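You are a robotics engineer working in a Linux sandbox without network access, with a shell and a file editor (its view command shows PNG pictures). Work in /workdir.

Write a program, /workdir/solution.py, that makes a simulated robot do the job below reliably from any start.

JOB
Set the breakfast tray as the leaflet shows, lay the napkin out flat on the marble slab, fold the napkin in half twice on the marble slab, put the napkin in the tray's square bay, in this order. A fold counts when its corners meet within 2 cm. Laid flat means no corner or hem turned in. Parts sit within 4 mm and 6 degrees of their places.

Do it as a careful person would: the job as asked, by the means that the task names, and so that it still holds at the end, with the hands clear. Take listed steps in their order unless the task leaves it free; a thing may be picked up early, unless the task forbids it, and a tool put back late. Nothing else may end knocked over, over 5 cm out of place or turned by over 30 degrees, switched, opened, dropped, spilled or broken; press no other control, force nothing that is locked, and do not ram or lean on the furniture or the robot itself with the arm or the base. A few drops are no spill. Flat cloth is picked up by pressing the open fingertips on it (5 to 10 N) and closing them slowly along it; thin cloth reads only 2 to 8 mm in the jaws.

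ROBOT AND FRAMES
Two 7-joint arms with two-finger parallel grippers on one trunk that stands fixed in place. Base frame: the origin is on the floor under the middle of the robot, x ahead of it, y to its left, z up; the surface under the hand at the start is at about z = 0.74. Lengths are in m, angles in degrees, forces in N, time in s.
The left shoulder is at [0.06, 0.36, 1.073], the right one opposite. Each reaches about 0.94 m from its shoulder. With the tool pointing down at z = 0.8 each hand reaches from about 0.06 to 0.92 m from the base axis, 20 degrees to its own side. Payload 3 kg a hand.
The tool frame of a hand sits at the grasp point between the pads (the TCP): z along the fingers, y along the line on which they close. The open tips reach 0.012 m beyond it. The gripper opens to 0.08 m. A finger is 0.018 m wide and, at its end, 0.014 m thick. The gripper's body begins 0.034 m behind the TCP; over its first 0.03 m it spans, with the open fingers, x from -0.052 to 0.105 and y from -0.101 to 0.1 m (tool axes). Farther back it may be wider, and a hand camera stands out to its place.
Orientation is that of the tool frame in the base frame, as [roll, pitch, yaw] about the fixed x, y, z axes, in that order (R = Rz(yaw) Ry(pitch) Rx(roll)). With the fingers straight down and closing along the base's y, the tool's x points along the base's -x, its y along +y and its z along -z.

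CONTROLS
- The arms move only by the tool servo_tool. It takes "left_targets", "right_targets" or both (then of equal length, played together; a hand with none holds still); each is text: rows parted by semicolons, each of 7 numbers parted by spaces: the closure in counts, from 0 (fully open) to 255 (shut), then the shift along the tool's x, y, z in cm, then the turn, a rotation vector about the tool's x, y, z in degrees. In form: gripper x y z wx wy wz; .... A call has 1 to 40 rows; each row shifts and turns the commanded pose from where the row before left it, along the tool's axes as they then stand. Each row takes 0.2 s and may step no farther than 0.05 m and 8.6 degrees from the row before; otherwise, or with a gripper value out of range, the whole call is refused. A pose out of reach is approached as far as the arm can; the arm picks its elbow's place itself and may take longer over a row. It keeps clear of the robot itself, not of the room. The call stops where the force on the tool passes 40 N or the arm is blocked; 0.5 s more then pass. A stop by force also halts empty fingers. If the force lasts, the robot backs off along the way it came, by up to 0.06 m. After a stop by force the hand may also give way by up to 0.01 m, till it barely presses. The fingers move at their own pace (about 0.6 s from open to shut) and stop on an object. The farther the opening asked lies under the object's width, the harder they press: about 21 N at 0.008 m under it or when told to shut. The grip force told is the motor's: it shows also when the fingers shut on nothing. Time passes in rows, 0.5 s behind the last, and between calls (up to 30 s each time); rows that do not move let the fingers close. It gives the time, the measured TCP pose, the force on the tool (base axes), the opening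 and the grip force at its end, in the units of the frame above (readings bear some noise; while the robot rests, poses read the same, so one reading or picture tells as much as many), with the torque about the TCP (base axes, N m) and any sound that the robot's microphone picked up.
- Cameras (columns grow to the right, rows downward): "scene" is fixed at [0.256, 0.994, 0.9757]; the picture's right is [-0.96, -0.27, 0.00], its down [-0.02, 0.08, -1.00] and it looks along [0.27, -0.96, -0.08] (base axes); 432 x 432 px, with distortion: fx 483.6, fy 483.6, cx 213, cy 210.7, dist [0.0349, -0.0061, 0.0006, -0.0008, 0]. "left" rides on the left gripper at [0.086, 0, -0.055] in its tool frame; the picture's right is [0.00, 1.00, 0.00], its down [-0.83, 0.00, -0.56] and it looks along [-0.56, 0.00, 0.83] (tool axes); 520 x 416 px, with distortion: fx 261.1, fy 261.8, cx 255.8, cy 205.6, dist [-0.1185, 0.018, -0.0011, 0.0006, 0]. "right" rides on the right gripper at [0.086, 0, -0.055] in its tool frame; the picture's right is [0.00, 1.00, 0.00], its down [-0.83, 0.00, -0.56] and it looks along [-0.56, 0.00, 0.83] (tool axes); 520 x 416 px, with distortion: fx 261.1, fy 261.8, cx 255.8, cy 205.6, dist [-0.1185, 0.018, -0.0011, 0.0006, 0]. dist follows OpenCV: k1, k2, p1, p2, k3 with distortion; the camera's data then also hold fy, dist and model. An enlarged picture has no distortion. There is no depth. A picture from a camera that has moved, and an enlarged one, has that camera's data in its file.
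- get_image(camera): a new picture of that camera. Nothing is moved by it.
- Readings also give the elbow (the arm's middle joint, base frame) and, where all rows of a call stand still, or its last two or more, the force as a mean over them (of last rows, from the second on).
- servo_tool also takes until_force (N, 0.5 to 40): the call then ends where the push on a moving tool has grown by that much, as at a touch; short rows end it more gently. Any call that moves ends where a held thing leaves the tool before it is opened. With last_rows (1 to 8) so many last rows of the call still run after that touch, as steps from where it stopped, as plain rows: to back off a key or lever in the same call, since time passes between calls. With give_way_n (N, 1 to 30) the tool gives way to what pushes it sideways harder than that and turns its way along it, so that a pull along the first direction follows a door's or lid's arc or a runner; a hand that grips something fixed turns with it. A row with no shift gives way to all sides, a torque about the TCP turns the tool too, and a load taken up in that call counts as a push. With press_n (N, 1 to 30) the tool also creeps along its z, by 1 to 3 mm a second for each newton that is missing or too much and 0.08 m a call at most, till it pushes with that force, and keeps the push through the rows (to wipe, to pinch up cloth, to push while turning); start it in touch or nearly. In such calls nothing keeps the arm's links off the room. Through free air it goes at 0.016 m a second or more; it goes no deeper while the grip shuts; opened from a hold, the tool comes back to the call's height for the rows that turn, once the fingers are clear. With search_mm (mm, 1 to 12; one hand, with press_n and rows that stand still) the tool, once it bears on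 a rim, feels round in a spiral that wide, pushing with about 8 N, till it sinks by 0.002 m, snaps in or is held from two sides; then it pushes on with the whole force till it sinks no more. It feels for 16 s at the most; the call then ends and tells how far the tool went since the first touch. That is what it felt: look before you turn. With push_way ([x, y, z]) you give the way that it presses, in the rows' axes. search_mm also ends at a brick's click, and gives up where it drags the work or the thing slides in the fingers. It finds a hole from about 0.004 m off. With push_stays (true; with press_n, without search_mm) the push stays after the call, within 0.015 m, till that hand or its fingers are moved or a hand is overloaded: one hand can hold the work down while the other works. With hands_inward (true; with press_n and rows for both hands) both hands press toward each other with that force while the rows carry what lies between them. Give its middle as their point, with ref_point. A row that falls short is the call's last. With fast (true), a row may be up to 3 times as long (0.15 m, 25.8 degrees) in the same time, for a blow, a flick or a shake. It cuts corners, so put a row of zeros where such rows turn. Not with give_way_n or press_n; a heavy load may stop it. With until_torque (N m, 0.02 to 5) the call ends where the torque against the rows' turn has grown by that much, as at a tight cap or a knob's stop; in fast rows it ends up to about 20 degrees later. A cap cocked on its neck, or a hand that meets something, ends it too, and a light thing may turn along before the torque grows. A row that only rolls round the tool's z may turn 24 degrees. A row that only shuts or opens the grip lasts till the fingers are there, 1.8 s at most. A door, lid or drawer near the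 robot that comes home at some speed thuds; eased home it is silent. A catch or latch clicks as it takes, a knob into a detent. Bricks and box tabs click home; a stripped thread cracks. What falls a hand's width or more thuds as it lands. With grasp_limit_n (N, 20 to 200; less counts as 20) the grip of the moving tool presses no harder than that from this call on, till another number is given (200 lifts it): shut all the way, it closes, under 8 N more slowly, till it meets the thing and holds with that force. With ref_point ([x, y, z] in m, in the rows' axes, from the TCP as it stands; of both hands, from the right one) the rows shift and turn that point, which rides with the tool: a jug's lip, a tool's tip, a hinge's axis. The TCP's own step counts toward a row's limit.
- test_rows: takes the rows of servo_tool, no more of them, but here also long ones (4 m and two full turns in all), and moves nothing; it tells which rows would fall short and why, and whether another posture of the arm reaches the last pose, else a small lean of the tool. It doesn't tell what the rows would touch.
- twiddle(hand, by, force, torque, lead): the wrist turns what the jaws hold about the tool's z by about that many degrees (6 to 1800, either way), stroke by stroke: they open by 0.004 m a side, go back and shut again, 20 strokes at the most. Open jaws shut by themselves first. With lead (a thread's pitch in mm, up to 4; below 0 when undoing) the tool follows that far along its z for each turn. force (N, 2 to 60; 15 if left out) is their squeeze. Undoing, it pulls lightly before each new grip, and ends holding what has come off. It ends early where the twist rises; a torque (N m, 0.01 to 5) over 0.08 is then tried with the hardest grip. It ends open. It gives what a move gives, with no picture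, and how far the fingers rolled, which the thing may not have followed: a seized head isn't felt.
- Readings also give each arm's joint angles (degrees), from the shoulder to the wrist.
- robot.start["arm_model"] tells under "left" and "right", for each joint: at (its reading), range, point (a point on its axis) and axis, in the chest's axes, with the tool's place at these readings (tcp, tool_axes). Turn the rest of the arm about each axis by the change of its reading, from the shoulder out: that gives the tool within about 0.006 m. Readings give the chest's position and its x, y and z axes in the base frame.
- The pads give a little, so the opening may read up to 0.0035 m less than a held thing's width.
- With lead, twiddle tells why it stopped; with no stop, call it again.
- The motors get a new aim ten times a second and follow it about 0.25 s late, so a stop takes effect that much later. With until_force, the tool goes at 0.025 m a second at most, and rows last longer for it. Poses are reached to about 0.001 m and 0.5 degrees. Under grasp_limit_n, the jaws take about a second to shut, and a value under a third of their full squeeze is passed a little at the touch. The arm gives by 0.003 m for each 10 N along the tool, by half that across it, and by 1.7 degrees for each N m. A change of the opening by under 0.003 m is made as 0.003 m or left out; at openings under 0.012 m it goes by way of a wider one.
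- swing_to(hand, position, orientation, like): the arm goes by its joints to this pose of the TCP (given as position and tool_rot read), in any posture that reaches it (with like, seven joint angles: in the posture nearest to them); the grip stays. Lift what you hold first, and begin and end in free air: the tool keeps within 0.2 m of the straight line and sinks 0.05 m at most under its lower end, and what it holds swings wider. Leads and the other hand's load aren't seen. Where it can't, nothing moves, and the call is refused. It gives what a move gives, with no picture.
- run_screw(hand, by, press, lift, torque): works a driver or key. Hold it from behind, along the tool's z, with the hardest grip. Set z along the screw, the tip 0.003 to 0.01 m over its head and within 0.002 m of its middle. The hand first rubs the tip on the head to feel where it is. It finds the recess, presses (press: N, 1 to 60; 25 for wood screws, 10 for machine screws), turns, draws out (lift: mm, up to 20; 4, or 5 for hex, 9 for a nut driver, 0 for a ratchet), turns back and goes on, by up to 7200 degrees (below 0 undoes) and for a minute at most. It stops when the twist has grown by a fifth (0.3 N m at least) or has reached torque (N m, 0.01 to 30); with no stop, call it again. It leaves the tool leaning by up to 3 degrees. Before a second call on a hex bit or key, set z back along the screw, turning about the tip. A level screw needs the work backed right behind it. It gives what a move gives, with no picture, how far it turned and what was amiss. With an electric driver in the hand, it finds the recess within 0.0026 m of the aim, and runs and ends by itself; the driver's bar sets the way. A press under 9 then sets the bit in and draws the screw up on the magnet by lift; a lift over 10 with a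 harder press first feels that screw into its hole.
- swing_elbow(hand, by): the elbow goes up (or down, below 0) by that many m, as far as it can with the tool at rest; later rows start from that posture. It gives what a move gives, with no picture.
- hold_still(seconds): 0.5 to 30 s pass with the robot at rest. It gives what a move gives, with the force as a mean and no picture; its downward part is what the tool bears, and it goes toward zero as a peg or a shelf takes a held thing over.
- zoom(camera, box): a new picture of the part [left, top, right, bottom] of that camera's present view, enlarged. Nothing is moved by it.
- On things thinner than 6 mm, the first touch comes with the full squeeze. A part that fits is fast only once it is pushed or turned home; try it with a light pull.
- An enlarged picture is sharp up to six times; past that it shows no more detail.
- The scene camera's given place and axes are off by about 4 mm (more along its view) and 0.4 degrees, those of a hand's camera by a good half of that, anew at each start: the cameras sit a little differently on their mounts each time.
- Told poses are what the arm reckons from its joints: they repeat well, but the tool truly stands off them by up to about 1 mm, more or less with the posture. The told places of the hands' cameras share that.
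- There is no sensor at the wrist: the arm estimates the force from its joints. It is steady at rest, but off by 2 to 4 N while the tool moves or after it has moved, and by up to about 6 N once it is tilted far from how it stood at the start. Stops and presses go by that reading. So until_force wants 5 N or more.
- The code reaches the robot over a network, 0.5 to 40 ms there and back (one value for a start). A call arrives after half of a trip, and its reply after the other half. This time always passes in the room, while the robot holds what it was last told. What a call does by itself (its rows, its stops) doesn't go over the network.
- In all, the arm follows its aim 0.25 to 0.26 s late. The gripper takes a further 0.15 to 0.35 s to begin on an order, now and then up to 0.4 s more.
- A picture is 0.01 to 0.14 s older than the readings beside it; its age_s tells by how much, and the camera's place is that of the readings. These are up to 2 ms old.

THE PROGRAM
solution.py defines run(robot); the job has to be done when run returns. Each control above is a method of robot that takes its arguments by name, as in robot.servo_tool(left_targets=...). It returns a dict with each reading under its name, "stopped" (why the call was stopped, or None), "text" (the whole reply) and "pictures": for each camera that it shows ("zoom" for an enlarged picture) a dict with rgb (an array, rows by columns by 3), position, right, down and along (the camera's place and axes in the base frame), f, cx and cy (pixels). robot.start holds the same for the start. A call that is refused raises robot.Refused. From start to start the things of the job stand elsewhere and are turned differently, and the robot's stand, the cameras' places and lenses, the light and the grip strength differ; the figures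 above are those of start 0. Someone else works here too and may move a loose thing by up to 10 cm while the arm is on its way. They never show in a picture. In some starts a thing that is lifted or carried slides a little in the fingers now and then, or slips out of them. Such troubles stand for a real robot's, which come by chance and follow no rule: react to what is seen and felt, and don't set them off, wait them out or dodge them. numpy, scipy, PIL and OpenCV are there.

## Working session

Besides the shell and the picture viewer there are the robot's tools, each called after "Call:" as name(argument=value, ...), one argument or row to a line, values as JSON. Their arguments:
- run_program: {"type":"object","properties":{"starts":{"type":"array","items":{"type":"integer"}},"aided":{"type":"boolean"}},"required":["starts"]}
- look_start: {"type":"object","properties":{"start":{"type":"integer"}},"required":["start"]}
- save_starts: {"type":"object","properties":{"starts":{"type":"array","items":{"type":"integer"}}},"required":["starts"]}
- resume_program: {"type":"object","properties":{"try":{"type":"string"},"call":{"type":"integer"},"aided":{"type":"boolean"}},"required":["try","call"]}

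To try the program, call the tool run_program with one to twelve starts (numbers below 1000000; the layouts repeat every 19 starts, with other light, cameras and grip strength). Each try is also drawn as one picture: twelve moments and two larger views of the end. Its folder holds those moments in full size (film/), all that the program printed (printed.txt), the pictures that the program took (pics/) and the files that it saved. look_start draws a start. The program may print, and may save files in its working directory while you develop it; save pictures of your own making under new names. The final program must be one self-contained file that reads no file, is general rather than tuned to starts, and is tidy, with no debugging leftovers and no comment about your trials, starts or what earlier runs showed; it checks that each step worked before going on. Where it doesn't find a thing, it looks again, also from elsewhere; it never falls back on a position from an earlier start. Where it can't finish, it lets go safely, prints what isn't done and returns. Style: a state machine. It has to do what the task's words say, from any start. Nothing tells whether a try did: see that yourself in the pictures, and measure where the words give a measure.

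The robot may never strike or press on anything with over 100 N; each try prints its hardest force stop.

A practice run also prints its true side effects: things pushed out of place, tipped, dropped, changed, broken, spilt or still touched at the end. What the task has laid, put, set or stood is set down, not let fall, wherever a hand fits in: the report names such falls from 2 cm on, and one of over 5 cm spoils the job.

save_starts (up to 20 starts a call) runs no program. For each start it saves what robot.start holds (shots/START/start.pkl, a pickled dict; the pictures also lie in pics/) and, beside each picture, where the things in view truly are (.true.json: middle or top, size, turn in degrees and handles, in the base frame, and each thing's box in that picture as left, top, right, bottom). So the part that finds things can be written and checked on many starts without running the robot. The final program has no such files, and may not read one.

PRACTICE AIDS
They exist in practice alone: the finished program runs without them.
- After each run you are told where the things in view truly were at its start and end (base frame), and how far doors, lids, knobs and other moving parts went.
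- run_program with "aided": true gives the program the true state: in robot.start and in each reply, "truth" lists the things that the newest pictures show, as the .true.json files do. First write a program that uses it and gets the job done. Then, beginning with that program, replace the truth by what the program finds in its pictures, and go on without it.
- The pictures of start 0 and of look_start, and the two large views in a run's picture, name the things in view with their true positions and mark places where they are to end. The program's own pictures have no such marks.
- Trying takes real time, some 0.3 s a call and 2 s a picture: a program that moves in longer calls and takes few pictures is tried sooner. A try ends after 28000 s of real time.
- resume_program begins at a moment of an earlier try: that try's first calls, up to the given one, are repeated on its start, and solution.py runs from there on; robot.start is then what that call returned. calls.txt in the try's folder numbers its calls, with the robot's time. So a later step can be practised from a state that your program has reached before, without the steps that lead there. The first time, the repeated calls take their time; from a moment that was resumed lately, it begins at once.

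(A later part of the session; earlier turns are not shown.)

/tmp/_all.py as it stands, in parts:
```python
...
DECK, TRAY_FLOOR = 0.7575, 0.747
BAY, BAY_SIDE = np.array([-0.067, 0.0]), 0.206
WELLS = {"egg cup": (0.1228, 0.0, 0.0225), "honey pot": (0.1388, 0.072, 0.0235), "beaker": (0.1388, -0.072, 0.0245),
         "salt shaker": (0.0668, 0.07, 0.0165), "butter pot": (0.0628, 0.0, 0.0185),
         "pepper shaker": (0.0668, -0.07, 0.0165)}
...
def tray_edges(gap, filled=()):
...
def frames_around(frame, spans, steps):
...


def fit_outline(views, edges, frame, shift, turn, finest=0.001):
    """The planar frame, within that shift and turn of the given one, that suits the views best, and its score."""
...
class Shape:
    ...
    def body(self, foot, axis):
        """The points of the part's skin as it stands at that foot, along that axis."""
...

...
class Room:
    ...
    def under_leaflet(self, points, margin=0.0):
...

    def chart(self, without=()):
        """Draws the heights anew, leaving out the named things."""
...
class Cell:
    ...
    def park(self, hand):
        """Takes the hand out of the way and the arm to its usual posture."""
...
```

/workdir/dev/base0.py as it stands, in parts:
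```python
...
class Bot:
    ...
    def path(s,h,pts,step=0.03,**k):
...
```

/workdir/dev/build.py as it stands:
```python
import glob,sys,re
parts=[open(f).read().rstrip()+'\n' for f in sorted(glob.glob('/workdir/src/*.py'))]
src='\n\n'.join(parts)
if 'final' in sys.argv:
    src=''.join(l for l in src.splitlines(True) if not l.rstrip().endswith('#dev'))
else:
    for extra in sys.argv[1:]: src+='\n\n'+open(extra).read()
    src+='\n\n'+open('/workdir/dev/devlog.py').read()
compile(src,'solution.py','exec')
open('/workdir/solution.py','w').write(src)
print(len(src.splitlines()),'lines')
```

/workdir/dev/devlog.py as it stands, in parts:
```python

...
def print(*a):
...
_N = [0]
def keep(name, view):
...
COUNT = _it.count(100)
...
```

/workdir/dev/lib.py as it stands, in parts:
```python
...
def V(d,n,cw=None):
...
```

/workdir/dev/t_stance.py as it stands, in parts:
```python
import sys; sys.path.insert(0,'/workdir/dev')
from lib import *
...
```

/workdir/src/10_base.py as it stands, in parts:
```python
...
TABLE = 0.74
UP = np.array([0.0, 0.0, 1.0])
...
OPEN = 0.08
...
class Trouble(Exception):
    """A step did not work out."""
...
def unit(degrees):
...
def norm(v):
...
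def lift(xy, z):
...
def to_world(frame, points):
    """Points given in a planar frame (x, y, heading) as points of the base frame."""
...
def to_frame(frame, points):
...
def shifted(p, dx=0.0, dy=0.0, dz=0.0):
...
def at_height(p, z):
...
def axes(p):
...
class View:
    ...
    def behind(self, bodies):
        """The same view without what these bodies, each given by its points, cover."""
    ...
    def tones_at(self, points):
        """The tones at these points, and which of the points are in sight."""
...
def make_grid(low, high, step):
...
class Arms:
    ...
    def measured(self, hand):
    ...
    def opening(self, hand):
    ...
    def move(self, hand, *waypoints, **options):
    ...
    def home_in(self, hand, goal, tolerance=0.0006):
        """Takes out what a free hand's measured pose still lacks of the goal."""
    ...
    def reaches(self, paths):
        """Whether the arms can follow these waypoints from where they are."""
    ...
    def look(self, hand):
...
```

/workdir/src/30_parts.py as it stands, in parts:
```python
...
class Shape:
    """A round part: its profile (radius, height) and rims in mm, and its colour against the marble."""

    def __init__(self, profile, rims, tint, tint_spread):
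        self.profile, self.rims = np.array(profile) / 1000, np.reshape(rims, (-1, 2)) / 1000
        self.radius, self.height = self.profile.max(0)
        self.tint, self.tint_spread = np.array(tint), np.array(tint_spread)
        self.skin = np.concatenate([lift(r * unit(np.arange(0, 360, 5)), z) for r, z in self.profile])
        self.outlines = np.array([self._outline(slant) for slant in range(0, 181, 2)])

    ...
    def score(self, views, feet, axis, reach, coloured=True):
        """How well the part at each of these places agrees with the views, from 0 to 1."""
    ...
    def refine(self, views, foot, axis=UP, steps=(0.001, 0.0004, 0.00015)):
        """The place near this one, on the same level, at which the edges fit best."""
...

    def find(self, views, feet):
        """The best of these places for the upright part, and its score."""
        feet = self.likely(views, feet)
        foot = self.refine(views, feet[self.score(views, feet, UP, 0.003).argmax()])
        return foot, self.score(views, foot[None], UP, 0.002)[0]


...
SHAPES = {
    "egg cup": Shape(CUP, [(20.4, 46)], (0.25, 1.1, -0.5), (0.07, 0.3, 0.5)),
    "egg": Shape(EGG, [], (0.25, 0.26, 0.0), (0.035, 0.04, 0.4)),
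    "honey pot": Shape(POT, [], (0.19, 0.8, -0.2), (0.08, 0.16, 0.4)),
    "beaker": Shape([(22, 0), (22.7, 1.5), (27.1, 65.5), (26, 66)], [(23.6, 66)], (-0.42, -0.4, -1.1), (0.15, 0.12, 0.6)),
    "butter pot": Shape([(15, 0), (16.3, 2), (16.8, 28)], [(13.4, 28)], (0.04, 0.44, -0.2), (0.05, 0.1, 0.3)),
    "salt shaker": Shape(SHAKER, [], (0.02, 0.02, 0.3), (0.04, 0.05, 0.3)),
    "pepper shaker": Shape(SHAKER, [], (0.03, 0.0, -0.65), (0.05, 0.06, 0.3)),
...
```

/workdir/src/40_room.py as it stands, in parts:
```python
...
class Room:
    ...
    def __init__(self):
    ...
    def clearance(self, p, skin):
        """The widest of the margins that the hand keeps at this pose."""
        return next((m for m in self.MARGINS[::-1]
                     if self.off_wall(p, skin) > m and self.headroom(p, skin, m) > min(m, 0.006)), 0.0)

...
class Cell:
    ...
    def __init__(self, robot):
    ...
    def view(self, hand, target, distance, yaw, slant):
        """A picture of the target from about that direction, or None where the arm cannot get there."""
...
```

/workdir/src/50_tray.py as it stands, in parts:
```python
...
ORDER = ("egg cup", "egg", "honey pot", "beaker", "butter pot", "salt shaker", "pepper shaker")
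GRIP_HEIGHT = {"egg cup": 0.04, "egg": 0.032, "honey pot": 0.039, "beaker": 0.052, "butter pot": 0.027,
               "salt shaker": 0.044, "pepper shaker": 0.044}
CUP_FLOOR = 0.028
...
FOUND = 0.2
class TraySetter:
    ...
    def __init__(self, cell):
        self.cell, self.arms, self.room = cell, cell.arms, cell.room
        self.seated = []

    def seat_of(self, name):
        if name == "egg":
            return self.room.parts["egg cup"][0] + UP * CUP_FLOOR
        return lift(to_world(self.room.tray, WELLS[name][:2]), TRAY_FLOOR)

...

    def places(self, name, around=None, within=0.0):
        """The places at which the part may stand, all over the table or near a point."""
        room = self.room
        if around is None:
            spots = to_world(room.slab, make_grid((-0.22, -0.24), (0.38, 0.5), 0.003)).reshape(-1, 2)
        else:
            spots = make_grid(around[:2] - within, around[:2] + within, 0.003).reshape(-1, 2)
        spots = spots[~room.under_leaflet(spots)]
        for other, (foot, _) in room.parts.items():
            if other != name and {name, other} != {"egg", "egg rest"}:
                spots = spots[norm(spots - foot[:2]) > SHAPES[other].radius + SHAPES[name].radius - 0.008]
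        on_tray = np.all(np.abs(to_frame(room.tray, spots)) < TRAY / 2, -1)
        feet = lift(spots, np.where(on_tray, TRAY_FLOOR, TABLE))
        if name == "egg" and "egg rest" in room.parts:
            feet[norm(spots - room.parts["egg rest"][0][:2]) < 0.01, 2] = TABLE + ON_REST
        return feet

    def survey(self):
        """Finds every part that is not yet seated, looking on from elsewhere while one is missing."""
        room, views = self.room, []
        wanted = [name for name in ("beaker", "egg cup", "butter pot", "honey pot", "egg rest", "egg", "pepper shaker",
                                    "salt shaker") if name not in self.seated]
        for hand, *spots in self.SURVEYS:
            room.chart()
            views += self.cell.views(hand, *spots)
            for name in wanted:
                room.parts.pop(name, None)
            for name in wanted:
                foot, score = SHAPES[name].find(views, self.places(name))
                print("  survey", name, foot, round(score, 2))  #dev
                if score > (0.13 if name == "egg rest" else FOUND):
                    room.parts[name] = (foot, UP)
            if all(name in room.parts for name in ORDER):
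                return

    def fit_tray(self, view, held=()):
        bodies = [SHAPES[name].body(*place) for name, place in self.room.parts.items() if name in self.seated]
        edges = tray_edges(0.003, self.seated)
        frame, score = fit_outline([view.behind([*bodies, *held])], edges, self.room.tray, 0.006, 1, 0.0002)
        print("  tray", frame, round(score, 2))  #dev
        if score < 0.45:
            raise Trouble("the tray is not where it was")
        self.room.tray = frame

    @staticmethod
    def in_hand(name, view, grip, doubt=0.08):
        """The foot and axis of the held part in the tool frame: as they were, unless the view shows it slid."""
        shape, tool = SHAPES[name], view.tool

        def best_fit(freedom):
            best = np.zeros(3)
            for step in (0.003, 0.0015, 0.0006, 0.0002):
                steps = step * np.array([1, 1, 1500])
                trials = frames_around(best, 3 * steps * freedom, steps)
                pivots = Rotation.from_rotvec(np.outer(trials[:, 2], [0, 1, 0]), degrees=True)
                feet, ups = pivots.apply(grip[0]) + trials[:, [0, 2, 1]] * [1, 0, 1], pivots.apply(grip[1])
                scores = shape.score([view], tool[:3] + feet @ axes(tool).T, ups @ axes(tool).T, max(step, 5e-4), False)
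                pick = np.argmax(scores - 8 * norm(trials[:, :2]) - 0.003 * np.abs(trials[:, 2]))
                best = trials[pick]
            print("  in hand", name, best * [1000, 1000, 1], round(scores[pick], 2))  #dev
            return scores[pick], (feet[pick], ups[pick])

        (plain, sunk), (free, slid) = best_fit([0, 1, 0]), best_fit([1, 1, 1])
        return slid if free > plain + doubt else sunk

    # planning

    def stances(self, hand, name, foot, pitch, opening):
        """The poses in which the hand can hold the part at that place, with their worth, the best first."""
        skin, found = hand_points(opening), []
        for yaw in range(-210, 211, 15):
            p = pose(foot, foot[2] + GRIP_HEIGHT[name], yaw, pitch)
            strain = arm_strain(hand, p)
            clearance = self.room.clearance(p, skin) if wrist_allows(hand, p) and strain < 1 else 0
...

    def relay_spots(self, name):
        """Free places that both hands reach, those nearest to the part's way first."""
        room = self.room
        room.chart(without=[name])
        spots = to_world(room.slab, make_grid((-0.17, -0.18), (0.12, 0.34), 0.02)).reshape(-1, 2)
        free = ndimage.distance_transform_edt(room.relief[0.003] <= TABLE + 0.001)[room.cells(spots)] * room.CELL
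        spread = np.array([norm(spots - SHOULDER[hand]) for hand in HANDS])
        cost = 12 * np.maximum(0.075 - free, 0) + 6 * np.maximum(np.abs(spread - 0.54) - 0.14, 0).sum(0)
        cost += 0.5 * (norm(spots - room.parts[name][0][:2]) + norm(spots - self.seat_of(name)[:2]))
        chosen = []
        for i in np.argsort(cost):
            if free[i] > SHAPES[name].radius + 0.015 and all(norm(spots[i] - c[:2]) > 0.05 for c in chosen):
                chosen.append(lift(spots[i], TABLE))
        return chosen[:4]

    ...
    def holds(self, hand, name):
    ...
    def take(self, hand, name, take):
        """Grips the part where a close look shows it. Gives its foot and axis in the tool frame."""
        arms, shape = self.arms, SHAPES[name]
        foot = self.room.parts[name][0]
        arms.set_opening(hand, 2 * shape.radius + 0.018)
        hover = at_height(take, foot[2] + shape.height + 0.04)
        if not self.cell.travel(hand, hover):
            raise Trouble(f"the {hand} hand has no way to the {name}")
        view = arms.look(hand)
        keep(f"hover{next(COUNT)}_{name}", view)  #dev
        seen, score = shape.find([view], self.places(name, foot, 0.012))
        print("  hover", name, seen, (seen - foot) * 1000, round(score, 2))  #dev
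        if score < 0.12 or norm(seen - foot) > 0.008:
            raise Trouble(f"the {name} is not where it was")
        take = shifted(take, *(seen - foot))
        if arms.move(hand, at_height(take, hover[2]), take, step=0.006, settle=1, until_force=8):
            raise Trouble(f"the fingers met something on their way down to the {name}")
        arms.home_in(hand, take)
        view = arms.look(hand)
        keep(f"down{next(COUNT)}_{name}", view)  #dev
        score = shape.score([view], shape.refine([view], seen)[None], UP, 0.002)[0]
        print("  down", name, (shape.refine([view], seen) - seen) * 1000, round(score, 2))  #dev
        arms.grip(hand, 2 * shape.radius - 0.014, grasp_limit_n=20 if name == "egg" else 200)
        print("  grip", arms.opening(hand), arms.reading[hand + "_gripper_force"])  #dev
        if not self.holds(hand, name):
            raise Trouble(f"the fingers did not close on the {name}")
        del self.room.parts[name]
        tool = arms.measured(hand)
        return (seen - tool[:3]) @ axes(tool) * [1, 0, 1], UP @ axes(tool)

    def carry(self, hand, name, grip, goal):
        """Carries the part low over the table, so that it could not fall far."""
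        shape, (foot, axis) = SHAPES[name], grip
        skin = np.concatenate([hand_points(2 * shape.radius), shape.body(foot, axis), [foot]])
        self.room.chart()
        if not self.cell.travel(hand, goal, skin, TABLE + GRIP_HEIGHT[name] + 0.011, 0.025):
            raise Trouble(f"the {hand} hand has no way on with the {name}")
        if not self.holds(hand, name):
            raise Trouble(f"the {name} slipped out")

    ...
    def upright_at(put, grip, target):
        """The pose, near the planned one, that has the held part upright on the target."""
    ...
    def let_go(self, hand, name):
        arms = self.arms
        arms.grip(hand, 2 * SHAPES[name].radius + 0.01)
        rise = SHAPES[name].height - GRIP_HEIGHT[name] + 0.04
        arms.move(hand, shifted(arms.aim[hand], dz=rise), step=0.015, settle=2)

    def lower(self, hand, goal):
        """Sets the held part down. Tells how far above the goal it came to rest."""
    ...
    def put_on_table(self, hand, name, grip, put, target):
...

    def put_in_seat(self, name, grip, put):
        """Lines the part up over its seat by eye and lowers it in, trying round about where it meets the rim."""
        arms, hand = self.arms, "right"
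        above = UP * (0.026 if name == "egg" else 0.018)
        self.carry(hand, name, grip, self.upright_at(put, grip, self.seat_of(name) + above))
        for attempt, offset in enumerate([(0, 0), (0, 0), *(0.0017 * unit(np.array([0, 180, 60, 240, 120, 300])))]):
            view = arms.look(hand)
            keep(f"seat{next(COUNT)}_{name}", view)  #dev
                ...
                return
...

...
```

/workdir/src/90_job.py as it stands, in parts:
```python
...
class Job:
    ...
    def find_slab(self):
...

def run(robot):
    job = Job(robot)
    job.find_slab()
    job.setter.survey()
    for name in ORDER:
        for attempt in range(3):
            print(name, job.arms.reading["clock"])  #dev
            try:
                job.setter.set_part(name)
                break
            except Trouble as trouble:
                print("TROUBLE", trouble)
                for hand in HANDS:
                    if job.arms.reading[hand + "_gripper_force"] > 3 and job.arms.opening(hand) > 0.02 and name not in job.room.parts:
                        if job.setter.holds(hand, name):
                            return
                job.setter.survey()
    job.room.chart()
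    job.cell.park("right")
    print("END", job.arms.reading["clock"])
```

View /workdir/view/a.png

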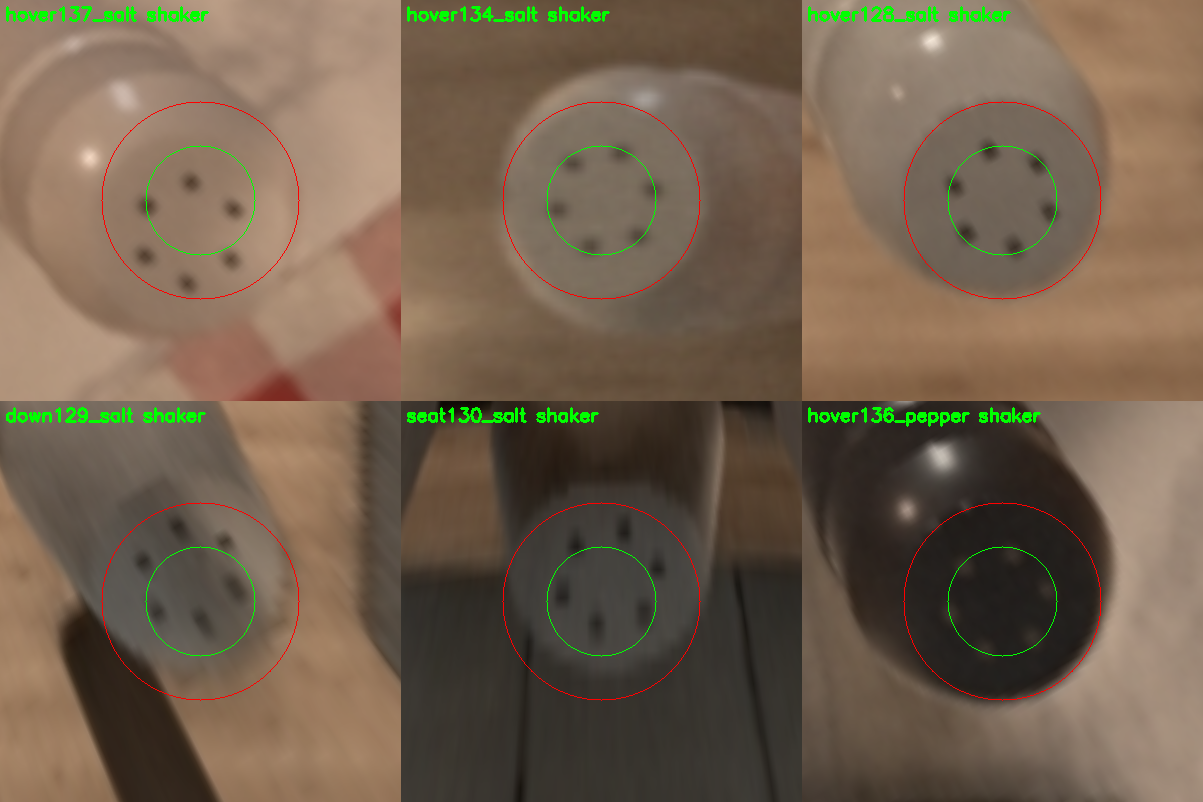

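```bash
cd /workdir && cat > dev/ed.py <<'EOF'
def sub(f,a,b,n=1):
    f='/workdir/src/'+f
    s=open(f).read(); assert a in s,(f,a); open(f,'w').write(s.replace(a,b,n))
def between(f,a,b,new):
    f='/workdir/src/'+f
    s=open(f).read(); i=s.index(a); j=s.index(b,i) if b else len(s); open(f,'w').write(s[:i]+new+s[j:])
EOF
python3 - <<'EOF'
import sys; sys.path.insert(0,'/workdir/dev')
from ed import *
sub('40_room.py','> min(m, 0.006)), 0.0)','> min(m, 0.004)), 0.0)')
sub('50_tray.py','"butter pot": 0.027','"butter pot": 0.029')
f='30_parts.py'
sub(f,'def __init__(self, profile, rims, tint, tint_spread):','def __init__(self, profile, rims, tint, tint_spread, holes=0.0):')
sub(f,'''        self.tint, self.tint_spread = np''','''        self.holes = holes / 1000
        self.tint, self.tint_spread = np''')
sub(f,'''its profile (radius, height) and rims in mm, and its colour against the marble."""''','''its profile (radius, height), rims and ring of holes in mm, and its colour against the marble."""''')
sub(f,'''    def find(self, views, feet):''','''    def hole_match(self, view, feet):
        """How plainly the six dark holes show in the top of the upright part at each place, from 0 to 1."""
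        ring = lift(self.holes * unit(np.arange(0, 360, 10)), self.height)
        shade = view.tones_at(feet[:, None] + ring)[0][..., 2].reshape(-1, 6, 6)
        depth = np.sort(np.roll(shade, 3, 2) - shade, 1)[:, 1].max(1)
        return np.tanh(np.maximum(depth, 0) / 0.12)

    def find_close(self, view, foot):
        """Where a close view shows the upright part, within a centimetre of this place, and how well."""
        feet = foot + lift(make_grid((-0.01, -0.01), (0.01, 0.01), 0.0008).reshape(-1, 2), 0.0)
        if self.holes:
            scores = self.hole_match(view, feet)
            if scores.max() > 0.7:
                return feet[scores.argmax()], scores.max()
        foot = self.refine([view], feet[self.score([view], feet, UP, 0.0015, coloured=False).argmax()])
        return foot, self.score([view], foot[None], UP, 0.0012, coloured=False)[0]

    def find(self, views, feet):''')
sub(f,'(0.04, 0.05, 0.3)),','(0.04, 0.05, 0.3), holes=5.0),')
EOF
cat > dev/t_hover.py <<'EOF'
import sys; sys.path.insert(0,'/workdir/dev')
from lib import *
for d in sorted(glob.glob('/workdir/runs/01[23]_*')):
  for p in sorted(glob.glob(d+'/hover*salt*.pkl')+glob.glob(d+'/done*salt*.pkl')):
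    nm=os.path.basename(p)[:-4]; v=V(d,nm); name=nm.split('_')[1]; sh=SHAPES[name]
    foot=lift(v.tool[:2],TABLE if nm[0]=='h' else TRAY_FLOOR)
    if nm[0]=='d': foot[:2]=v.tool[:2]
    f,s=sh.find_close(v,foot)
    f2,s2=SHAPES['pepper shaker'].find_close(v,foot)
    far=foot+lift(make_grid((.012,-.03),(.04,.03),.0008).reshape(-1,2),0.)
    print(d[-10:],nm,(f-foot)[:2]*1000,round(s,2),(f2-foot)[:2]*1000,round(s2,2),'elsewhere',round(sh.hole_match(v,far).max(),2))
EOF
python3 dev/t_hover.py; python3 dev/t_stance.py | sed 's/np.float64//g' | grep butter
```

```text
012_start0 done130_salt shaker [-0.4  0.4] 0.99 [0.8 1.2] 0.79 elsewhere 0.87
012_start0 hover124_salt shaker [-0.4  1.2] 0.93 [0.   1.45] 0.73 elsewhere 0.6
012_start0 hover127_salt shaker [-0.4 -1.2] 0.99 [-0.15 -0.95] 0.63 elsewhere 0.25
012_start1 done131_salt shaker [5.2  5.45] 0.57 [5.2  5.45] 0.57 elsewhere 0.57
012_start1 hover128_salt shaker [2.  1.2] 0.97 [2.25 1.05] 0.72 elsewhere 0.19
012_start2 done135_salt shaker [0.4 0.4] 0.96 [ 1.6 -0.4] 0.87 elsewhere 0.83
012_start2 hover128_salt shaker [-10.6   8.7] 0.3 [-10.6   8.7] 0.3 elsewhere 0.16
012_start2 hover129_salt shaker [0.4 2. ] 0.94 [0.  2.4] 0.7 elsewhere 0.22
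012_start2 hover132_salt shaker [0.4 1.2] 0.92 [0.95 0.8 ] 0.61 elsewhere 0.23
012_start5 done139_salt shaker [ 0.4 -0.4] 0.97 [ 0.95 -0.55] 0.87 elsewhere 0.82
012_start5 hover136_salt shaker [-2.  -1.2] 1.0 [-2.4 -1.2] 0.76 elsewhere 0.35
012_start6 hover134_salt shaker [-2.   0.4] 0.9 [-1.85  0.4 ] 0.66 elsewhere 0.42
012_start6 hover137_salt shaker [ 3.6 -1.2] 0.97 [ 3.45 -0.8 ] 0.43 elsewhere 0.25
012_start6 hover138_salt shaker [ 3.6 -2. ] 0.97 [ 4.   -1.75] 0.42 elsewhere 0.25
012_start6 hover139_salt shaker [ 4.4 -2. ] 0.98 [ 4.65 -1.9 ] 0.44 elsewhere 0.29
013_start0 done134_salt shaker [-0.4  0.4] 0.99 [1.35 1.45] 0.79 elsewhere 0.93
013_start0 hover128_salt shaker [-1.2 -2. ] 0.97 [-1.2 -1.6] 0.72 elsewhere 0.45
013_start0 hover131_salt shaker [-2.8  1.2] 0.99 [-2.65  1.2 ] 0.63 elsewhere 0.33
  butter pot 25 [((-0.74), -12, 0, 0.015, 0.0), ((-1.18), 12, 165, 0.015, 0.0), ((-1.19), -12, -15, 0.01, 0.0)]
  butter pot 25 [((-0.73), -12, 0, 0.015, 0.0), ((-1.18), 12, 165, 0.015, 0.0), ((-1.19), -12, -15, 0.01, 0.0)]
  butter pot 28 [((-0.79), -12, 0, 0.015, 0.0), ((-0.8), 12, 180, 0.022, 0.0), ((-1.13), 12, 165, 0.015, 0.0)]
```

```bash
cd /workdir && cat > dev/t_down.py <<'EOF'
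import sys; sys.path.insert(0,'/workdir/dev')
from lib import *
from collections import defaultdict
R=defaultdict(list)
for d in sorted(glob.glob('/workdir/runs/01[123]_*')):
  for p in sorted(glob.glob(d+'/down*.pkl')+glob.glob(d+'/done*.pkl')):
    nm=os.path.basename(p)[:-4]; v=V(d,nm); name=nm.split('_')[1]; sh=SHAPES[name]
    if nm[:4]=='down':
        foot=lift(v.tool[:2],TABLE); f=sh.refine([v],foot); s=sh.score([v],f[None],UP,.0012,False)[0]
    else:
        foot=lift(v.tool[:2],TRAY_FLOOR+(.028 if name=='egg' else 0)); f,s=sh.find_close(v,foot)
    R[nm[:4],name].append((round(float(s),2),round(float(norm(f-foot))*1000,1),d[-10:].replace('start','')+nm[4:7]))
for k in sorted(R): print(k,sorted(R[k])[:4],'maxoff',max(r[1] for r in R[k]))
EOF
python3 dev/t_down.py
```

```text
('done', 'beaker') [(0.8, 0.9, '11_10135'), (0.84, 0.4, '013_0119'), (0.85, 0.5, '012_1124'), (0.85, 0.7, '012_5126')] maxoff 1.3
('done', 'butter pot') [(0.77, 1.6, '012_0123'), (0.79, 0.6, '013_0127')] maxoff 1.6
('done', 'egg') [(0.79, 1.5, '012_6110'), (0.81, 0.8, '012_1110'), (0.81, 3.2, '011_3115'), (0.82, 1.0, '012_2110')] maxoff 3.2
('done', 'egg cup') [(0.86, 3.6, '012_4103'), (0.87, 1.2, '011_3111'), (0.87, 1.4, '012_5104'), (0.87, 2.3, '012_2106')] maxoff 3.6
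('done', 'honey pot') [(0.8, 0.7, '013_0115'), (0.83, 2.3, '012_1117'), (0.84, 2.0, '012_5119'), (0.84, 2.3, '012_2117')] maxoff 2.3
('done', 'pepper shaker') [(0.71, 0.4, '012_0135'), (0.71, 1.2, '013_0139'), (0.76, 0.5, '011_0141'), (0.8, 1.2, '012_6146')] maxoff 2.0
('done', 'salt shaker') [(0.57, 7.5, '012_1131'), (0.96, 0.6, '012_2135'), (0.97, 0.6, '012_5139'), (0.98, 2.3, '011_0133')] maxoff 7.5
('down', 'beaker') [(0.75, 0.6, '11_10130'), (0.76, 1.0, '11_10133'), (0.78, 0.4, '012_1122'), (0.78, 0.6, '012_6122')] maxoff 1.0
('down', 'butter pot') [(0.76, 0.8, '012_6126'), (0.79, 0.6, '012_6132'), (0.79, 0.7, '012_6129'), (0.79, 1.0, '012_5128')] maxoff 5.0
('down', 'egg') [(0.6, 4.8, '11_10108'), (0.63, 1.7, '11_10111'), (0.68, 2.6, '011_0107'), (0.69, 3.1, '11_10114')] maxoff 4.8
('down', 'egg cup') [(0.85, 1.0, '012_2101'), (0.88, 0.5, '012_6104'), (0.88, 0.9, '011_3101'), (0.88, 0.9, '011_9101')] maxoff 1.3
('down', 'honey pot') [(0.76, 0.4, '012_2115'), (0.77, 0.1, '011_3120'), (0.78, 0.6, '012_6115'), (0.79, 0.6, '012_1115')] maxoff 2.0
('down', 'pepper shaker') [(0.69, 0.6, '012_1133'), (0.72, 0.5, '012_2137'), (0.74, 0.0, '011_0136'), (0.74, 0.2, '11_10151')] maxoff 1.2
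('down', 'salt shaker') [(0.57, 2.0, '012_6135'), (0.66, 0.2, '012_0128'), (0.67, 0.2, '013_0132'), (0.67, 0.6, '012_2133')] maxoff 2.0
```

```bash
cd /workdir && ls dev; ls runs/010_start0 | tr '\n' ' ' | cut -c1-900; cat dev/base0.py | head -150
```

```text
base0.py
build.py
cal010.pkl
devlog.py
ed.py
lib.py
mont.py
rep.py
summ.py
t_cal.py
t_close.py
t_down.py
t_hover.py
t_inhand.py
t_leaf0.py
t_leaf1.py
t_out.py
t_parts0.py
t_parts1.py
t_parts2.py
t_prof.py
t_stance.py
t_tray0.py
t_tray1.py
t_tray2.py
x_hand.py
calls.txt film film.png l1.pkl l2.pkl l3.pkl l4.pkl leaf.pkl log.txt p0.pkl p0z.pkl p1.pkl p1z.pkl p2.pkl pics printed.txt r0.pkl r1.pkl r2.pkl r3.pkl r4.pkl solution.py t0.pkl t0z.pkl t1.pkl truth.pkl 
import numpy as np, cv2, pickle, time
from scipy.spatial.transform import Rotation as Rot
np.set_printoptions(precision=4,suppress=True)
_log=open('log.txt','a')
def print(*a):
    _log.write(' '.join(map(str,a))+'\n'); _log.flush()
def down(yaw=0.0, pitch=0.0, roll=0.0):
    return Rot.from_euler('z',yaw,degrees=True).as_matrix()@np.diag([-1.,1,-1])@Rot.from_euler('yx',[pitch,roll],degrees=True).as_matrix()
def cnt(w): return int(round(np.clip(255*(1-w/0.08),0,255)))
def proj(pic,P):
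    d=np.array(P)-pic['position']; x=d@pic['right']/(d@pic['along']); y=d@pic['down']/(d@pic['along'])
    r2=x*x+y*y; k=pic.get('dist',[0,0]); s=1+k[0]*r2+k[1]*r2*r2
    return np.array([pic['cx']+pic['f']*x*s,pic['cy']+pic.get('fy',pic['f'])*y*s])
class Bot:
    def __init__(s,robot):
        s.r=robot; s.last=robot.start; s.p={}; s.R={}; s.g={'left':0,'right':0}
        if 'left_position' not in s.last: s.last=robot.hold_still(seconds=0.5)
        for h in s.g:
            s.sync(h); w=s.last[h+'_grip_width']; s.g[h]=255 if s.last[h+'_gripper_force']>5 else cnt(w)
        s.n=0
    def sync(s,h):
        s.p[h]=np.array(s.last[h+'_position']); s.R[h]=Rot.from_euler('xyz',s.last[h+'_tool_rot'],degrees=True).as_matrix()
    def rows(s,h,p,R=None,g=None,step=0.045,n=None):
        p0,R0=s.p[h],s.R[h]; p=np.array(p,float)
        if R is None:R=R0
        if g is None:g=s.g[h]
        rv=Rot.from_matrix(R0.T@R).as_rotvec()
        n=n or max(1,int(np.ceil(np.linalg.norm(p-p0)/step)),int(np.ceil(np.degrees(np.linalg.norm(rv))/8)))
        out=[]
        for i in range(n):
            Ri=R0@Rot.from_rotvec(rv*i/n).as_matrix()
            d=Ri.T@(p-p0)/n*100
            out.append('%d %.4f %.4f %.4f %.4f %.4f %.4f'%(g,*d,*np.degrees(rv/n)))
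        s.p[h],s.R[h],s.g[h]=p,R,g
        return out
    def call(s,rows,**k):
        t=time.time()
        n=len(list(rows.values())[0])
        for i in range(0,n,40):
            s.last=s.r.servo_tool(**{h+'_targets':';'.join(r[i:i+40]) for h,r in rows.items()},**k)
        for h in rows:
            e=np.array(s.last[h+'_position'])-s.p[h]
            print(h,'->',s.p[h],'err',np.round(e*1000,1),'F',s.last[h+'_force'],'w',s.last[h+'_grip_width'],s.last[h+'_gripper_force'],(s.last['stopped'] or '')[:60],'t',s.last['clock'])
            if s.last['stopped'] or np.linalg.norm(e)>0.004 or 'press_n' in k: s.sync(h)
        return s.last
    def go(s,h,p,R=None,g=None,step=0.045,**k):
        return s.call({h:s.rows(h,p,R,g,step)},**k)
    def path(s,h,pts,step=0.03,**k):
        r=[]
        for q in pts: r+=s.rows(h,q[0],q[1],None,step) if isinstance(q,tuple) else s.rows(h,q,None,None,step)
        return s.call({h:r},**k)
    def go2(s,pl,pr,Rl=None,Rr=None,n=8,**k):
        return s.call({'left':s.rows('left',pl,Rl,n=n),'right':s.rows('right',pr,Rr,n=n)},**k)
    def grip(s,h,w,n=1,**k):
        g0=s.g[h]; g=cnt(w); s.g[h]=g
        return s.call({h:['%d 0 0 0 0 0 0'%round(g0+(g-g0)*(i+1)/n) for i in range(n)]},**k)
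    def shot(s,c,name,box=None):
        r=s.r.get_image(camera=c) if box is None else s.r.zoom(camera=c,box=box)
        pickle.dump(r,open(name+'.pkl','wb'))
        for t in r.get('truth',[]):
            if t['name']=='napkin': print(name,'NAP',t['own_corners'],t['lies_open'],t['top_z']); s.nap=t
        return r
    def zo(s,h,name,P,w):
        c=s.p[h]+s.R[h]@[0.086,0,-0.055]
        pic=dict(position=c,right=s.R[h]@[0,1,0],down=s.R[h]@[-.827,0,-.562],along=s.R[h]@[-.562,0,.827],f=261,cx=256,cy=206,dist=[-0.1185,0.018])
        u,v=proj(pic,P)
        return s.shot(h,name,[int(max(0,u-w)),int(max(0,v-w*.8)),int(min(520,u+w)),int(min(416,v+w*.8))])
    def pinch(s,h,xy,yaw,w=0.04,F=7,n=8,R=None):
        R=down(yaw) if R is None else R
        s.go(h,[*xy,0.83],R,cnt(w))
        s.go(h,[*xy,0.762])
        s.go(h,[*xy,0.745],step=0.004,until_force=5)
        s.grip(h,0,n,press_n=F)

    def top(s,h,name,S,w=170):
        s.go(h,[S[0]+0.03,S[1],1.05],down(0,28),0)
        return s.zo(h,name,[S[0]-0.04,S[1],0.74],w)
def rectify(pic,c,half,res=0.0005,z=0.742):
    n=int(2*half/res); g=(np.arange(n)-n/2+.5)*res
    X,Y=np.meshgrid(c[0]-g,c[1]-g,indexing='ij')
    d=np.stack([X,Y,X*0+z],-1)-pic['position']; w=d@pic['along']; x=d@pic['right']/w; y=d@pic['down']/w
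    r2=x*x+y*y; k=pic.get('dist',[0,0]); s=1+k[0]*r2+k[1]*r2*r2
    return cv2.remap(pic['rgb'],(pic['cx']+pic['f']*x*s).astype('f'),(pic['cy']+pic.get('fy',pic['f'])*y*s).astype('f'),cv2.INTER_LINEAR),X,Y
def redness(im):
    l=np.log(cv2.GaussianBlur(im.astype('f'),(0,0),1.2)+6)
    return l[...,0]-2*l[...,1]+l[...,2]
def bisector(pic,c):
    im,X,Y=rectify(pic,c,0.06); r=redness(im); r=np.clip(r-np.percentile(r,20),0,.6)
    gx=-cv2.Sobel(r,cv2.CV_32F,0,1,ksize=7); gy=-cv2.Sobel(r,cv2.CV_32F,1,0,ksize=7)
    m=np.hypot(X-c[0],Y-c[1])<0.055; z=(gx+1j*gy)[m]
    a=np.angle((z**4/(abs(z)**2+1e-9)).sum())/4
    k=m&(r>.15); t=np.arctan2((Y[k]-c[1]).mean(),(X[k]-c[0]).mean())
    A=a+np.pi/4+np.arange(4)*np.pi/2
    return A[np.argmax(np.cos(A-t))]
def e(a): return np.array([np.cos(a),np.sin(a)])
def wrap(a): return (a+180)%360-180
def scoop_pose(c,a,a0=0.012,roll=3,near=0):
    q=np.array(c[:2])+a0*e(a); yaw=near+(np.degrees(a)-near)%180-90
    ax=np.array([*e(a+np.pi/2),0])
    return q,Rot.from_rotvec(-np.radians(roll)*ax).as_matrix()@down(yaw),yaw
def scoop(b,h,c,a,w=0.04,a0=0.012,roll=3,near=0,lift=0.775,tilt=None):
    q,R,yaw=scoop_pose(c,a,a0,roll,near)
    if tilt is not None: R=Rot.from_rotvec(tilt,degrees=True).as_matrix()@R
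    b.go(h,[*q,0.83],R,cnt(w)); b.go(h,[*q,0.762]); b.go(h,[*q,0.745],step=0.004,until_force=5)
    b.g[h]=255
    b.call({h:['%d 0 0 0 0 0 0'%g for g in [cnt(w),cnt(w),cnt(.014),255]]},press_n=7)
    b.go(h,[*(q+0.005*e(a)),lift],step=0.02)
    print('SCOOP',h,b.last[h+'_grip_width'],b.last[h+'_gripper_force'])
    return b.last[h+'_grip_width']>0.001,yaw
def exposure(pic,c):
    im,X,Y=rectify(pic,c,0.06); r=redness(im); m=(r>np.percentile(r,10)+.15).astype('u1')
    m=cv2.morphologyEx(np.pad(m,40),cv2.MORPH_CLOSE,cv2.getStructuringElement(2,(51,51)))[40:-40,40:-40]>0
    k=np.hypot(X-c[0],Y-c[1])<0.04
    return m[k].mean(),np.arctan2((Y[k&m]-c[1]).mean(),(X[k&m]-c[0]).mean())
def release2(b,outl,outr,z=0.83):
    b.g={'left':cnt(.016),'right':cnt(.016)}
    pl,pr=b.p['left'],b.p['right']
    b.go2(pl,pr,n=1)
    b.go2(pl+[*(0.008*np.array(outl)),0.01],pr+[*(0.008*np.array(outr)),0.01],n=2)
    b.go2([*b.p['left'][:2],z],[*b.p['right'][:2],z],n=3)
```

```bash
cd /workdir && cp -r src /tmp/src_v1 && python3 - <<'EOF'
import sys; sys.path.insert(0,'/workdir/dev')
from ed import *
f='50_tray.py'
sub(f,'''        self.seated = []
''','''        self.seated = []
        self.held = None
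''')
between(f,'    def survey(self):','    # planning','''    def survey(self):
        """Finds every part that is not yet seated, looking on from elsewhere while one is missing."""
        room, views = self.room, []
        wanted = [name for name in SHAPES if name not in self.seated]
        for hand, *spots in self.SURVEYS:
            room.chart()
            views += self.cell.views(hand, *spots)
            for name in wanted:
                room.parts.pop(name, None)
            found = {name: SHAPES[name].find(views, self.places(name)) for name in wanted}
            while found:
                name = max(found, key=lambda n: found[n][1])
                foot, score = found.pop(name)
                print("  survey", name, foot, round(score, 2))  #dev
                if score > (0.13 if name == "egg rest" else FOUND):
                    room.parts[name] = (foot, UP)
                    found.update({other: SHAPES[other].find(views, self.places(other)) for other in found
                                  if norm(found[other][0] - foot) < SHAPES[other].radius + SHAPES[name].radius})
            if all(name in room.parts for name in ORDER):
                return

    def fit_tray(self, views, shift, turn, held=()):
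        """Finds the tray anew, and takes the seated parts along with it."""
        room = self.room
        bodies = [SHAPES[name].body(*room.parts[name]) for name in self.seated] if shift < 0.01 else []
        edges = tray_edges(0.003 if shift < 0.01 else 0.008, self.seated)
        frame, score = fit_outline([view.behind([*bodies, *held]) for view in views], edges, room.tray, shift, turn, 0.0002)
        print("  tray", frame, round(score, 2))  #dev
        if score < 0.45:
            raise Trouble("the tray is not where it was")
        room.tray = frame
        for name in self.seated:
            room.parts[name] = (self.seat_of(name), UP)

    def check_tray(self):
        """Looks the tray over and keeps as seated only those parts that stand in their seats."""
        self.room.chart()
        x, y = to_frame(self.room.slab, to_world(self.room.tray, (0.1, 0)))
        views = self.cell.views("right", (x - 0.06, y, 0.36, 0, 15))
        self.fit_tray(views, 0.11, 15)
        self.room.chart()
        x, y = to_frame(self.room.slab, to_world(self.room.tray, (0.1, 0)))
        if self.seated:
            views = self.cell.views("right", (x, y, 0.24, 0, 28))
            self.fit_tray(views, 0.006, 1)
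        for name in list(self.seated):
            if name in self.seated and not self.confirm(name, views[0], 0.5):
                self.seated = [other for other in self.seated if other != name and (name, other) != ("egg cup", "egg")]

    @staticmethod
    def in_hand(name, view, grip):
        """The foot and axis of the held part in the tool frame: as they were, unless the view shows it slid."""
        shape, tool, best = SHAPES[name], view.tool, np.zeros(3)

        def fit(trials, reach):
            pivots = Rotation.from_rotvec(np.outer(trials[:, 2], [0, 1, 0]), degrees=True)
            feet, ups = pivots.apply(grip[0]) + trials[:, [0, 2, 1]] * [1, 0, 1], pivots.apply(grip[1])
            return shape.score([view], tool[:3] + feet @ axes(tool).T, ups @ axes(tool).T, reach, False), feet, ups

        unmoved = fit(frames_around(best, (0.001, 0.002, 0), (0.0005, 0.0005, 1)), 0.0006)[0].max()
        for step in (0.003, 0.0015, 0.0006):
            steps = step * np.array([1, 1, 1500])
            trials = frames_around(best, 3 * steps, steps)
            scores, feet, ups = fit(trials, step)
            pick = np.argmax(scores - 8 * norm(trials[:, :2]) - 0.003 * np.abs(trials[:, 2]))
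            best = trials[pick]
        print("  in hand", name, best * [1000, 1000, 1], round(scores[pick], 2), round(unmoved, 2))  #dev
        return (feet[pick], ups[pick]) if scores[pick] > unmoved + 0.12 else grip

''')
between(f,'        seen, score = shape.find([view], self.places','    def carry(','''        seen, score = shape.find_close(view, foot)
        print("  hover", name, seen, (seen - foot) * 1000, round(score, 2))  #dev
        if score < 0.52:
            raise Trouble(f"the {name} is not where it was")
        take = shifted(take, *(seen - foot))
        if arms.move(hand, at_height(take, hover[2]), take, step=0.006, settle=1, until_force=8):
            raise Trouble(f"the fingers met something on their way down to the {name}")
        arms.home_in(hand, take)
        view = arms.look(hand)
        keep(f"down{next(COUNT)}_{name}", view)  #dev
        score = shape.score([view], shape.refine([view], seen)[None], UP, 0.0012, coloured=False)[0]
        print("  down", name, (shape.refine([view], seen) - seen) * 1000, round(score, 2))  #dev
        if score < 0.35:
            raise Trouble(f"the {name} is not between the fingers")
        arms.grip(hand, 2 * shape.radius - 0.014, grasp_limit_n=20 if name == "egg" else 200)
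        print("  grip", arms.opening(hand), arms.reading[hand + "_gripper_force"])  #dev
        if not self.holds(hand, name):
            raise Trouble(f"the fingers did not close on the {name}")
        del self.room.parts[name]
        tool = arms.measured(hand)
        grip = (seen - tool[:3]) @ axes(tool) * [1, 0, 1], UP @ axes(tool)
        self.held = hand, name, grip
        return grip

''')
sub(f,'''        arms.grip(hand, 2 * SHAPES[name].radius + 0.01)
''','''        arms.grip(hand, 2 * SHAPES[name].radius + 0.01)
        self.held = None
''')
between(f,'    def put_in_seat(',None,'''    def put_in_seat(self, name, grip, put, offsets):
        """Lines the part up over its seat by eye and lowers it in. False where it stays on the rim."""
        arms, hand = self.arms, "right"
        above = UP * (0.026 if name == "egg" else 0.018)
        self.carry(hand, name, grip, self.upright_at(put, grip, self.seat_of(name) + above))
        for offset in offsets:
            view = arms.look(hand)
            keep(f"seat{next(COUNT)}_{name}", view)  #dev
            if not self.holds(hand, name):
                raise Trouble(f"the {name} slipped out")
            self.in_hand(name, view, grip)  #dev
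            self.fit_tray([view], 0.006, 1, [view.tool[:3] + SHAPES[name].body(*grip) @ axes(view.tool).T])
            goal = self.upright_at(put, grip, self.seat_of(name) + lift(offset, 0))
            arms.home_in(hand, shifted(goal, *above), 0.0003)
            if self.lower(hand, goal) < 0.0045 and self.holds(hand, name):
                self.let_go(hand, name)
                return True
            arms.move(hand, shifted(goal, *above), step=0.01, settle=2)
        return False

    def put_aside(self):
        """Stands what a hand still holds on a free place nearby."""
        hand, name, grip = self.held
        now = self.arms.aim[hand]
        pitch = np.degrees(np.arctan2(grip[1][0], -grip[1][2]))
        spots = self.relay_spots(name, now)
        if hand == "right":
            spots.insert(0, lift(to_world(self.room.tray, BAY), TRAY_FLOOR))
        self.room.chart()
        for spot in sorted(spots, key=lambda s: norm(s - now[:3])):
            for _, put in self.stances(hand, name, spot, pitch, OPEN)[:4]:
                if self.arms.reaches({hand: [shifted(put, dz=0.05), put]}):
                    self.put_on_table(hand, name, grip, put, spot)
                    return
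        raise Trouble(f"there is no place to put the {name} aside")

    def confirm(self, name, view, least=0.62):
        """Whether the view shows the part upright in its seat."""
        seat = self.seat_of(name)
        others = [SHAPES[other].body(*self.room.parts[other]) for other in self.seated
                  if norm(self.seat_of(other)[:2] - view.position[:2]) < norm(seat[:2] - view.position[:2]) - 0.02]
        foot, score = SHAPES[name].find_close(view.behind(others), seat)
        print("  confirm", name, (foot - seat) * 1000, round(score, 2))  #dev
        return norm(foot - seat) < 0.005 and score > least

    def seat(self, name, plan, offsets):
        self.room.chart()
        if not self.put_in_seat(name, self.take("right", name, plan[1]), plan[2], offsets):
            return False
        self.room.parts[name] = (self.seat_of(name), UP)
        view = self.arms.look("right")
        keep(f"done{next(COUNT)}_{name}", view)  #dev
        if not self.confirm(name, view):
            raise Trouble(f"the {name} is not seated")
        self.seated.append(name)
        return True

    def set_part(self, name):
        """Brings the part to its seat. One that stays on the rim is stood aside and gripped afresh."""
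        if name not in self.room.parts:
            raise Trouble(f"the {name} is nowhere to be seen")
        plan = self.plan("right", name, [self.seat_of(name)], least=-2.5)
        foot = self.room.parts[name][0]
        if not plan and to_frame(self.room.slab, foot)[1] > 0.05:
            relay = self.plan("left", name, self.relay_spots(name, foot))
            if relay:
                _, take, put, spot = relay
                self.room.chart()
                self.put_on_table("left", name, self.take("left", name, take), put, spot)
        for offsets in (np.zeros((1, 2)), np.vstack([(0, 0), 0.0017 * unit(np.array([0, 180, 60, 240, 120, 300]))])):
            plan = plan or self.plan("right", name, [self.seat_of(name)])
            if not plan:
                raise Trouble(f"no hand can get at the {name}")
            if self.seat(name, plan, offsets):
                return
            self.put_aside()
            plan = None
        raise Trouble(f"the {name} does not go into its seat")
''')
sub(f,'''    def relay_spots(self, name):
        """Free places that both hands reach, those nearest to the part's way first."""''','''    def relay_spots(self, name, start):
        """Free places that both hands reach, those nearest to the part's way from there first."""''')
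sub(f,'''norm(spots - room.parts[name][0][:2]) + norm(spots - self.seat_of(name)[:2]))''','''norm(spots - start[:2]) + norm(spots - room.tray[:2]))''')
sub(f,'''        if name == "egg":
            return self.room.parts["egg cup"][0] + UP * CUP_FLOOR
        return lift(to_world(self.room.tray, WELLS[name][:2]), TRAY_FLOOR)''','''        if name == "egg":
            return self.seat_of("egg cup") + UP * CUP_FLOOR
        return lift(to_world(self.room.tray, WELLS[name][:2]), TRAY_FLOOR)''')
between(f,'    def places(self','        for other, (foot, _) in room.parts','''    def places(self, name):
        """The places at which the part may stand."""
        room = self.room
        spots = to_world(room.slab, make_grid((-0.22, -0.48), (0.38, 0.5), 0.003)).reshape(-1, 2)
        spots = spots[~room.under_leaflet(spots)]
''')
between('90_job.py','def run(robot):',None,'''def run(robot):
    job = Job(robot)
    job.find_slab()
    setter = job.setter
    setter.survey()
    for attempt in range(14):
        name = next((n for n in ORDER if n not in setter.seated), None)
        print(name, job.arms.reading["clock"])  #dev
        try:
            if name is None:
                setter.check_tray()
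                if len(setter.seated) == len(ORDER):
                    break
                setter.survey()
                continue
            setter.set_part(name)
        except Trouble as trouble:
            print("TROUBLE", trouble)
            if setter.held and setter.holds(*setter.held[:2]):
                setter.put_aside()
            setter.held = None
            setter.check_tray()
            setter.survey()
    job.room.chart()
    job.cell.park("right")
    print("END", job.arms.reading["clock"], setter.seated)
''')
EOF
python3 dev/build.py
```

```text
1267 lines
```

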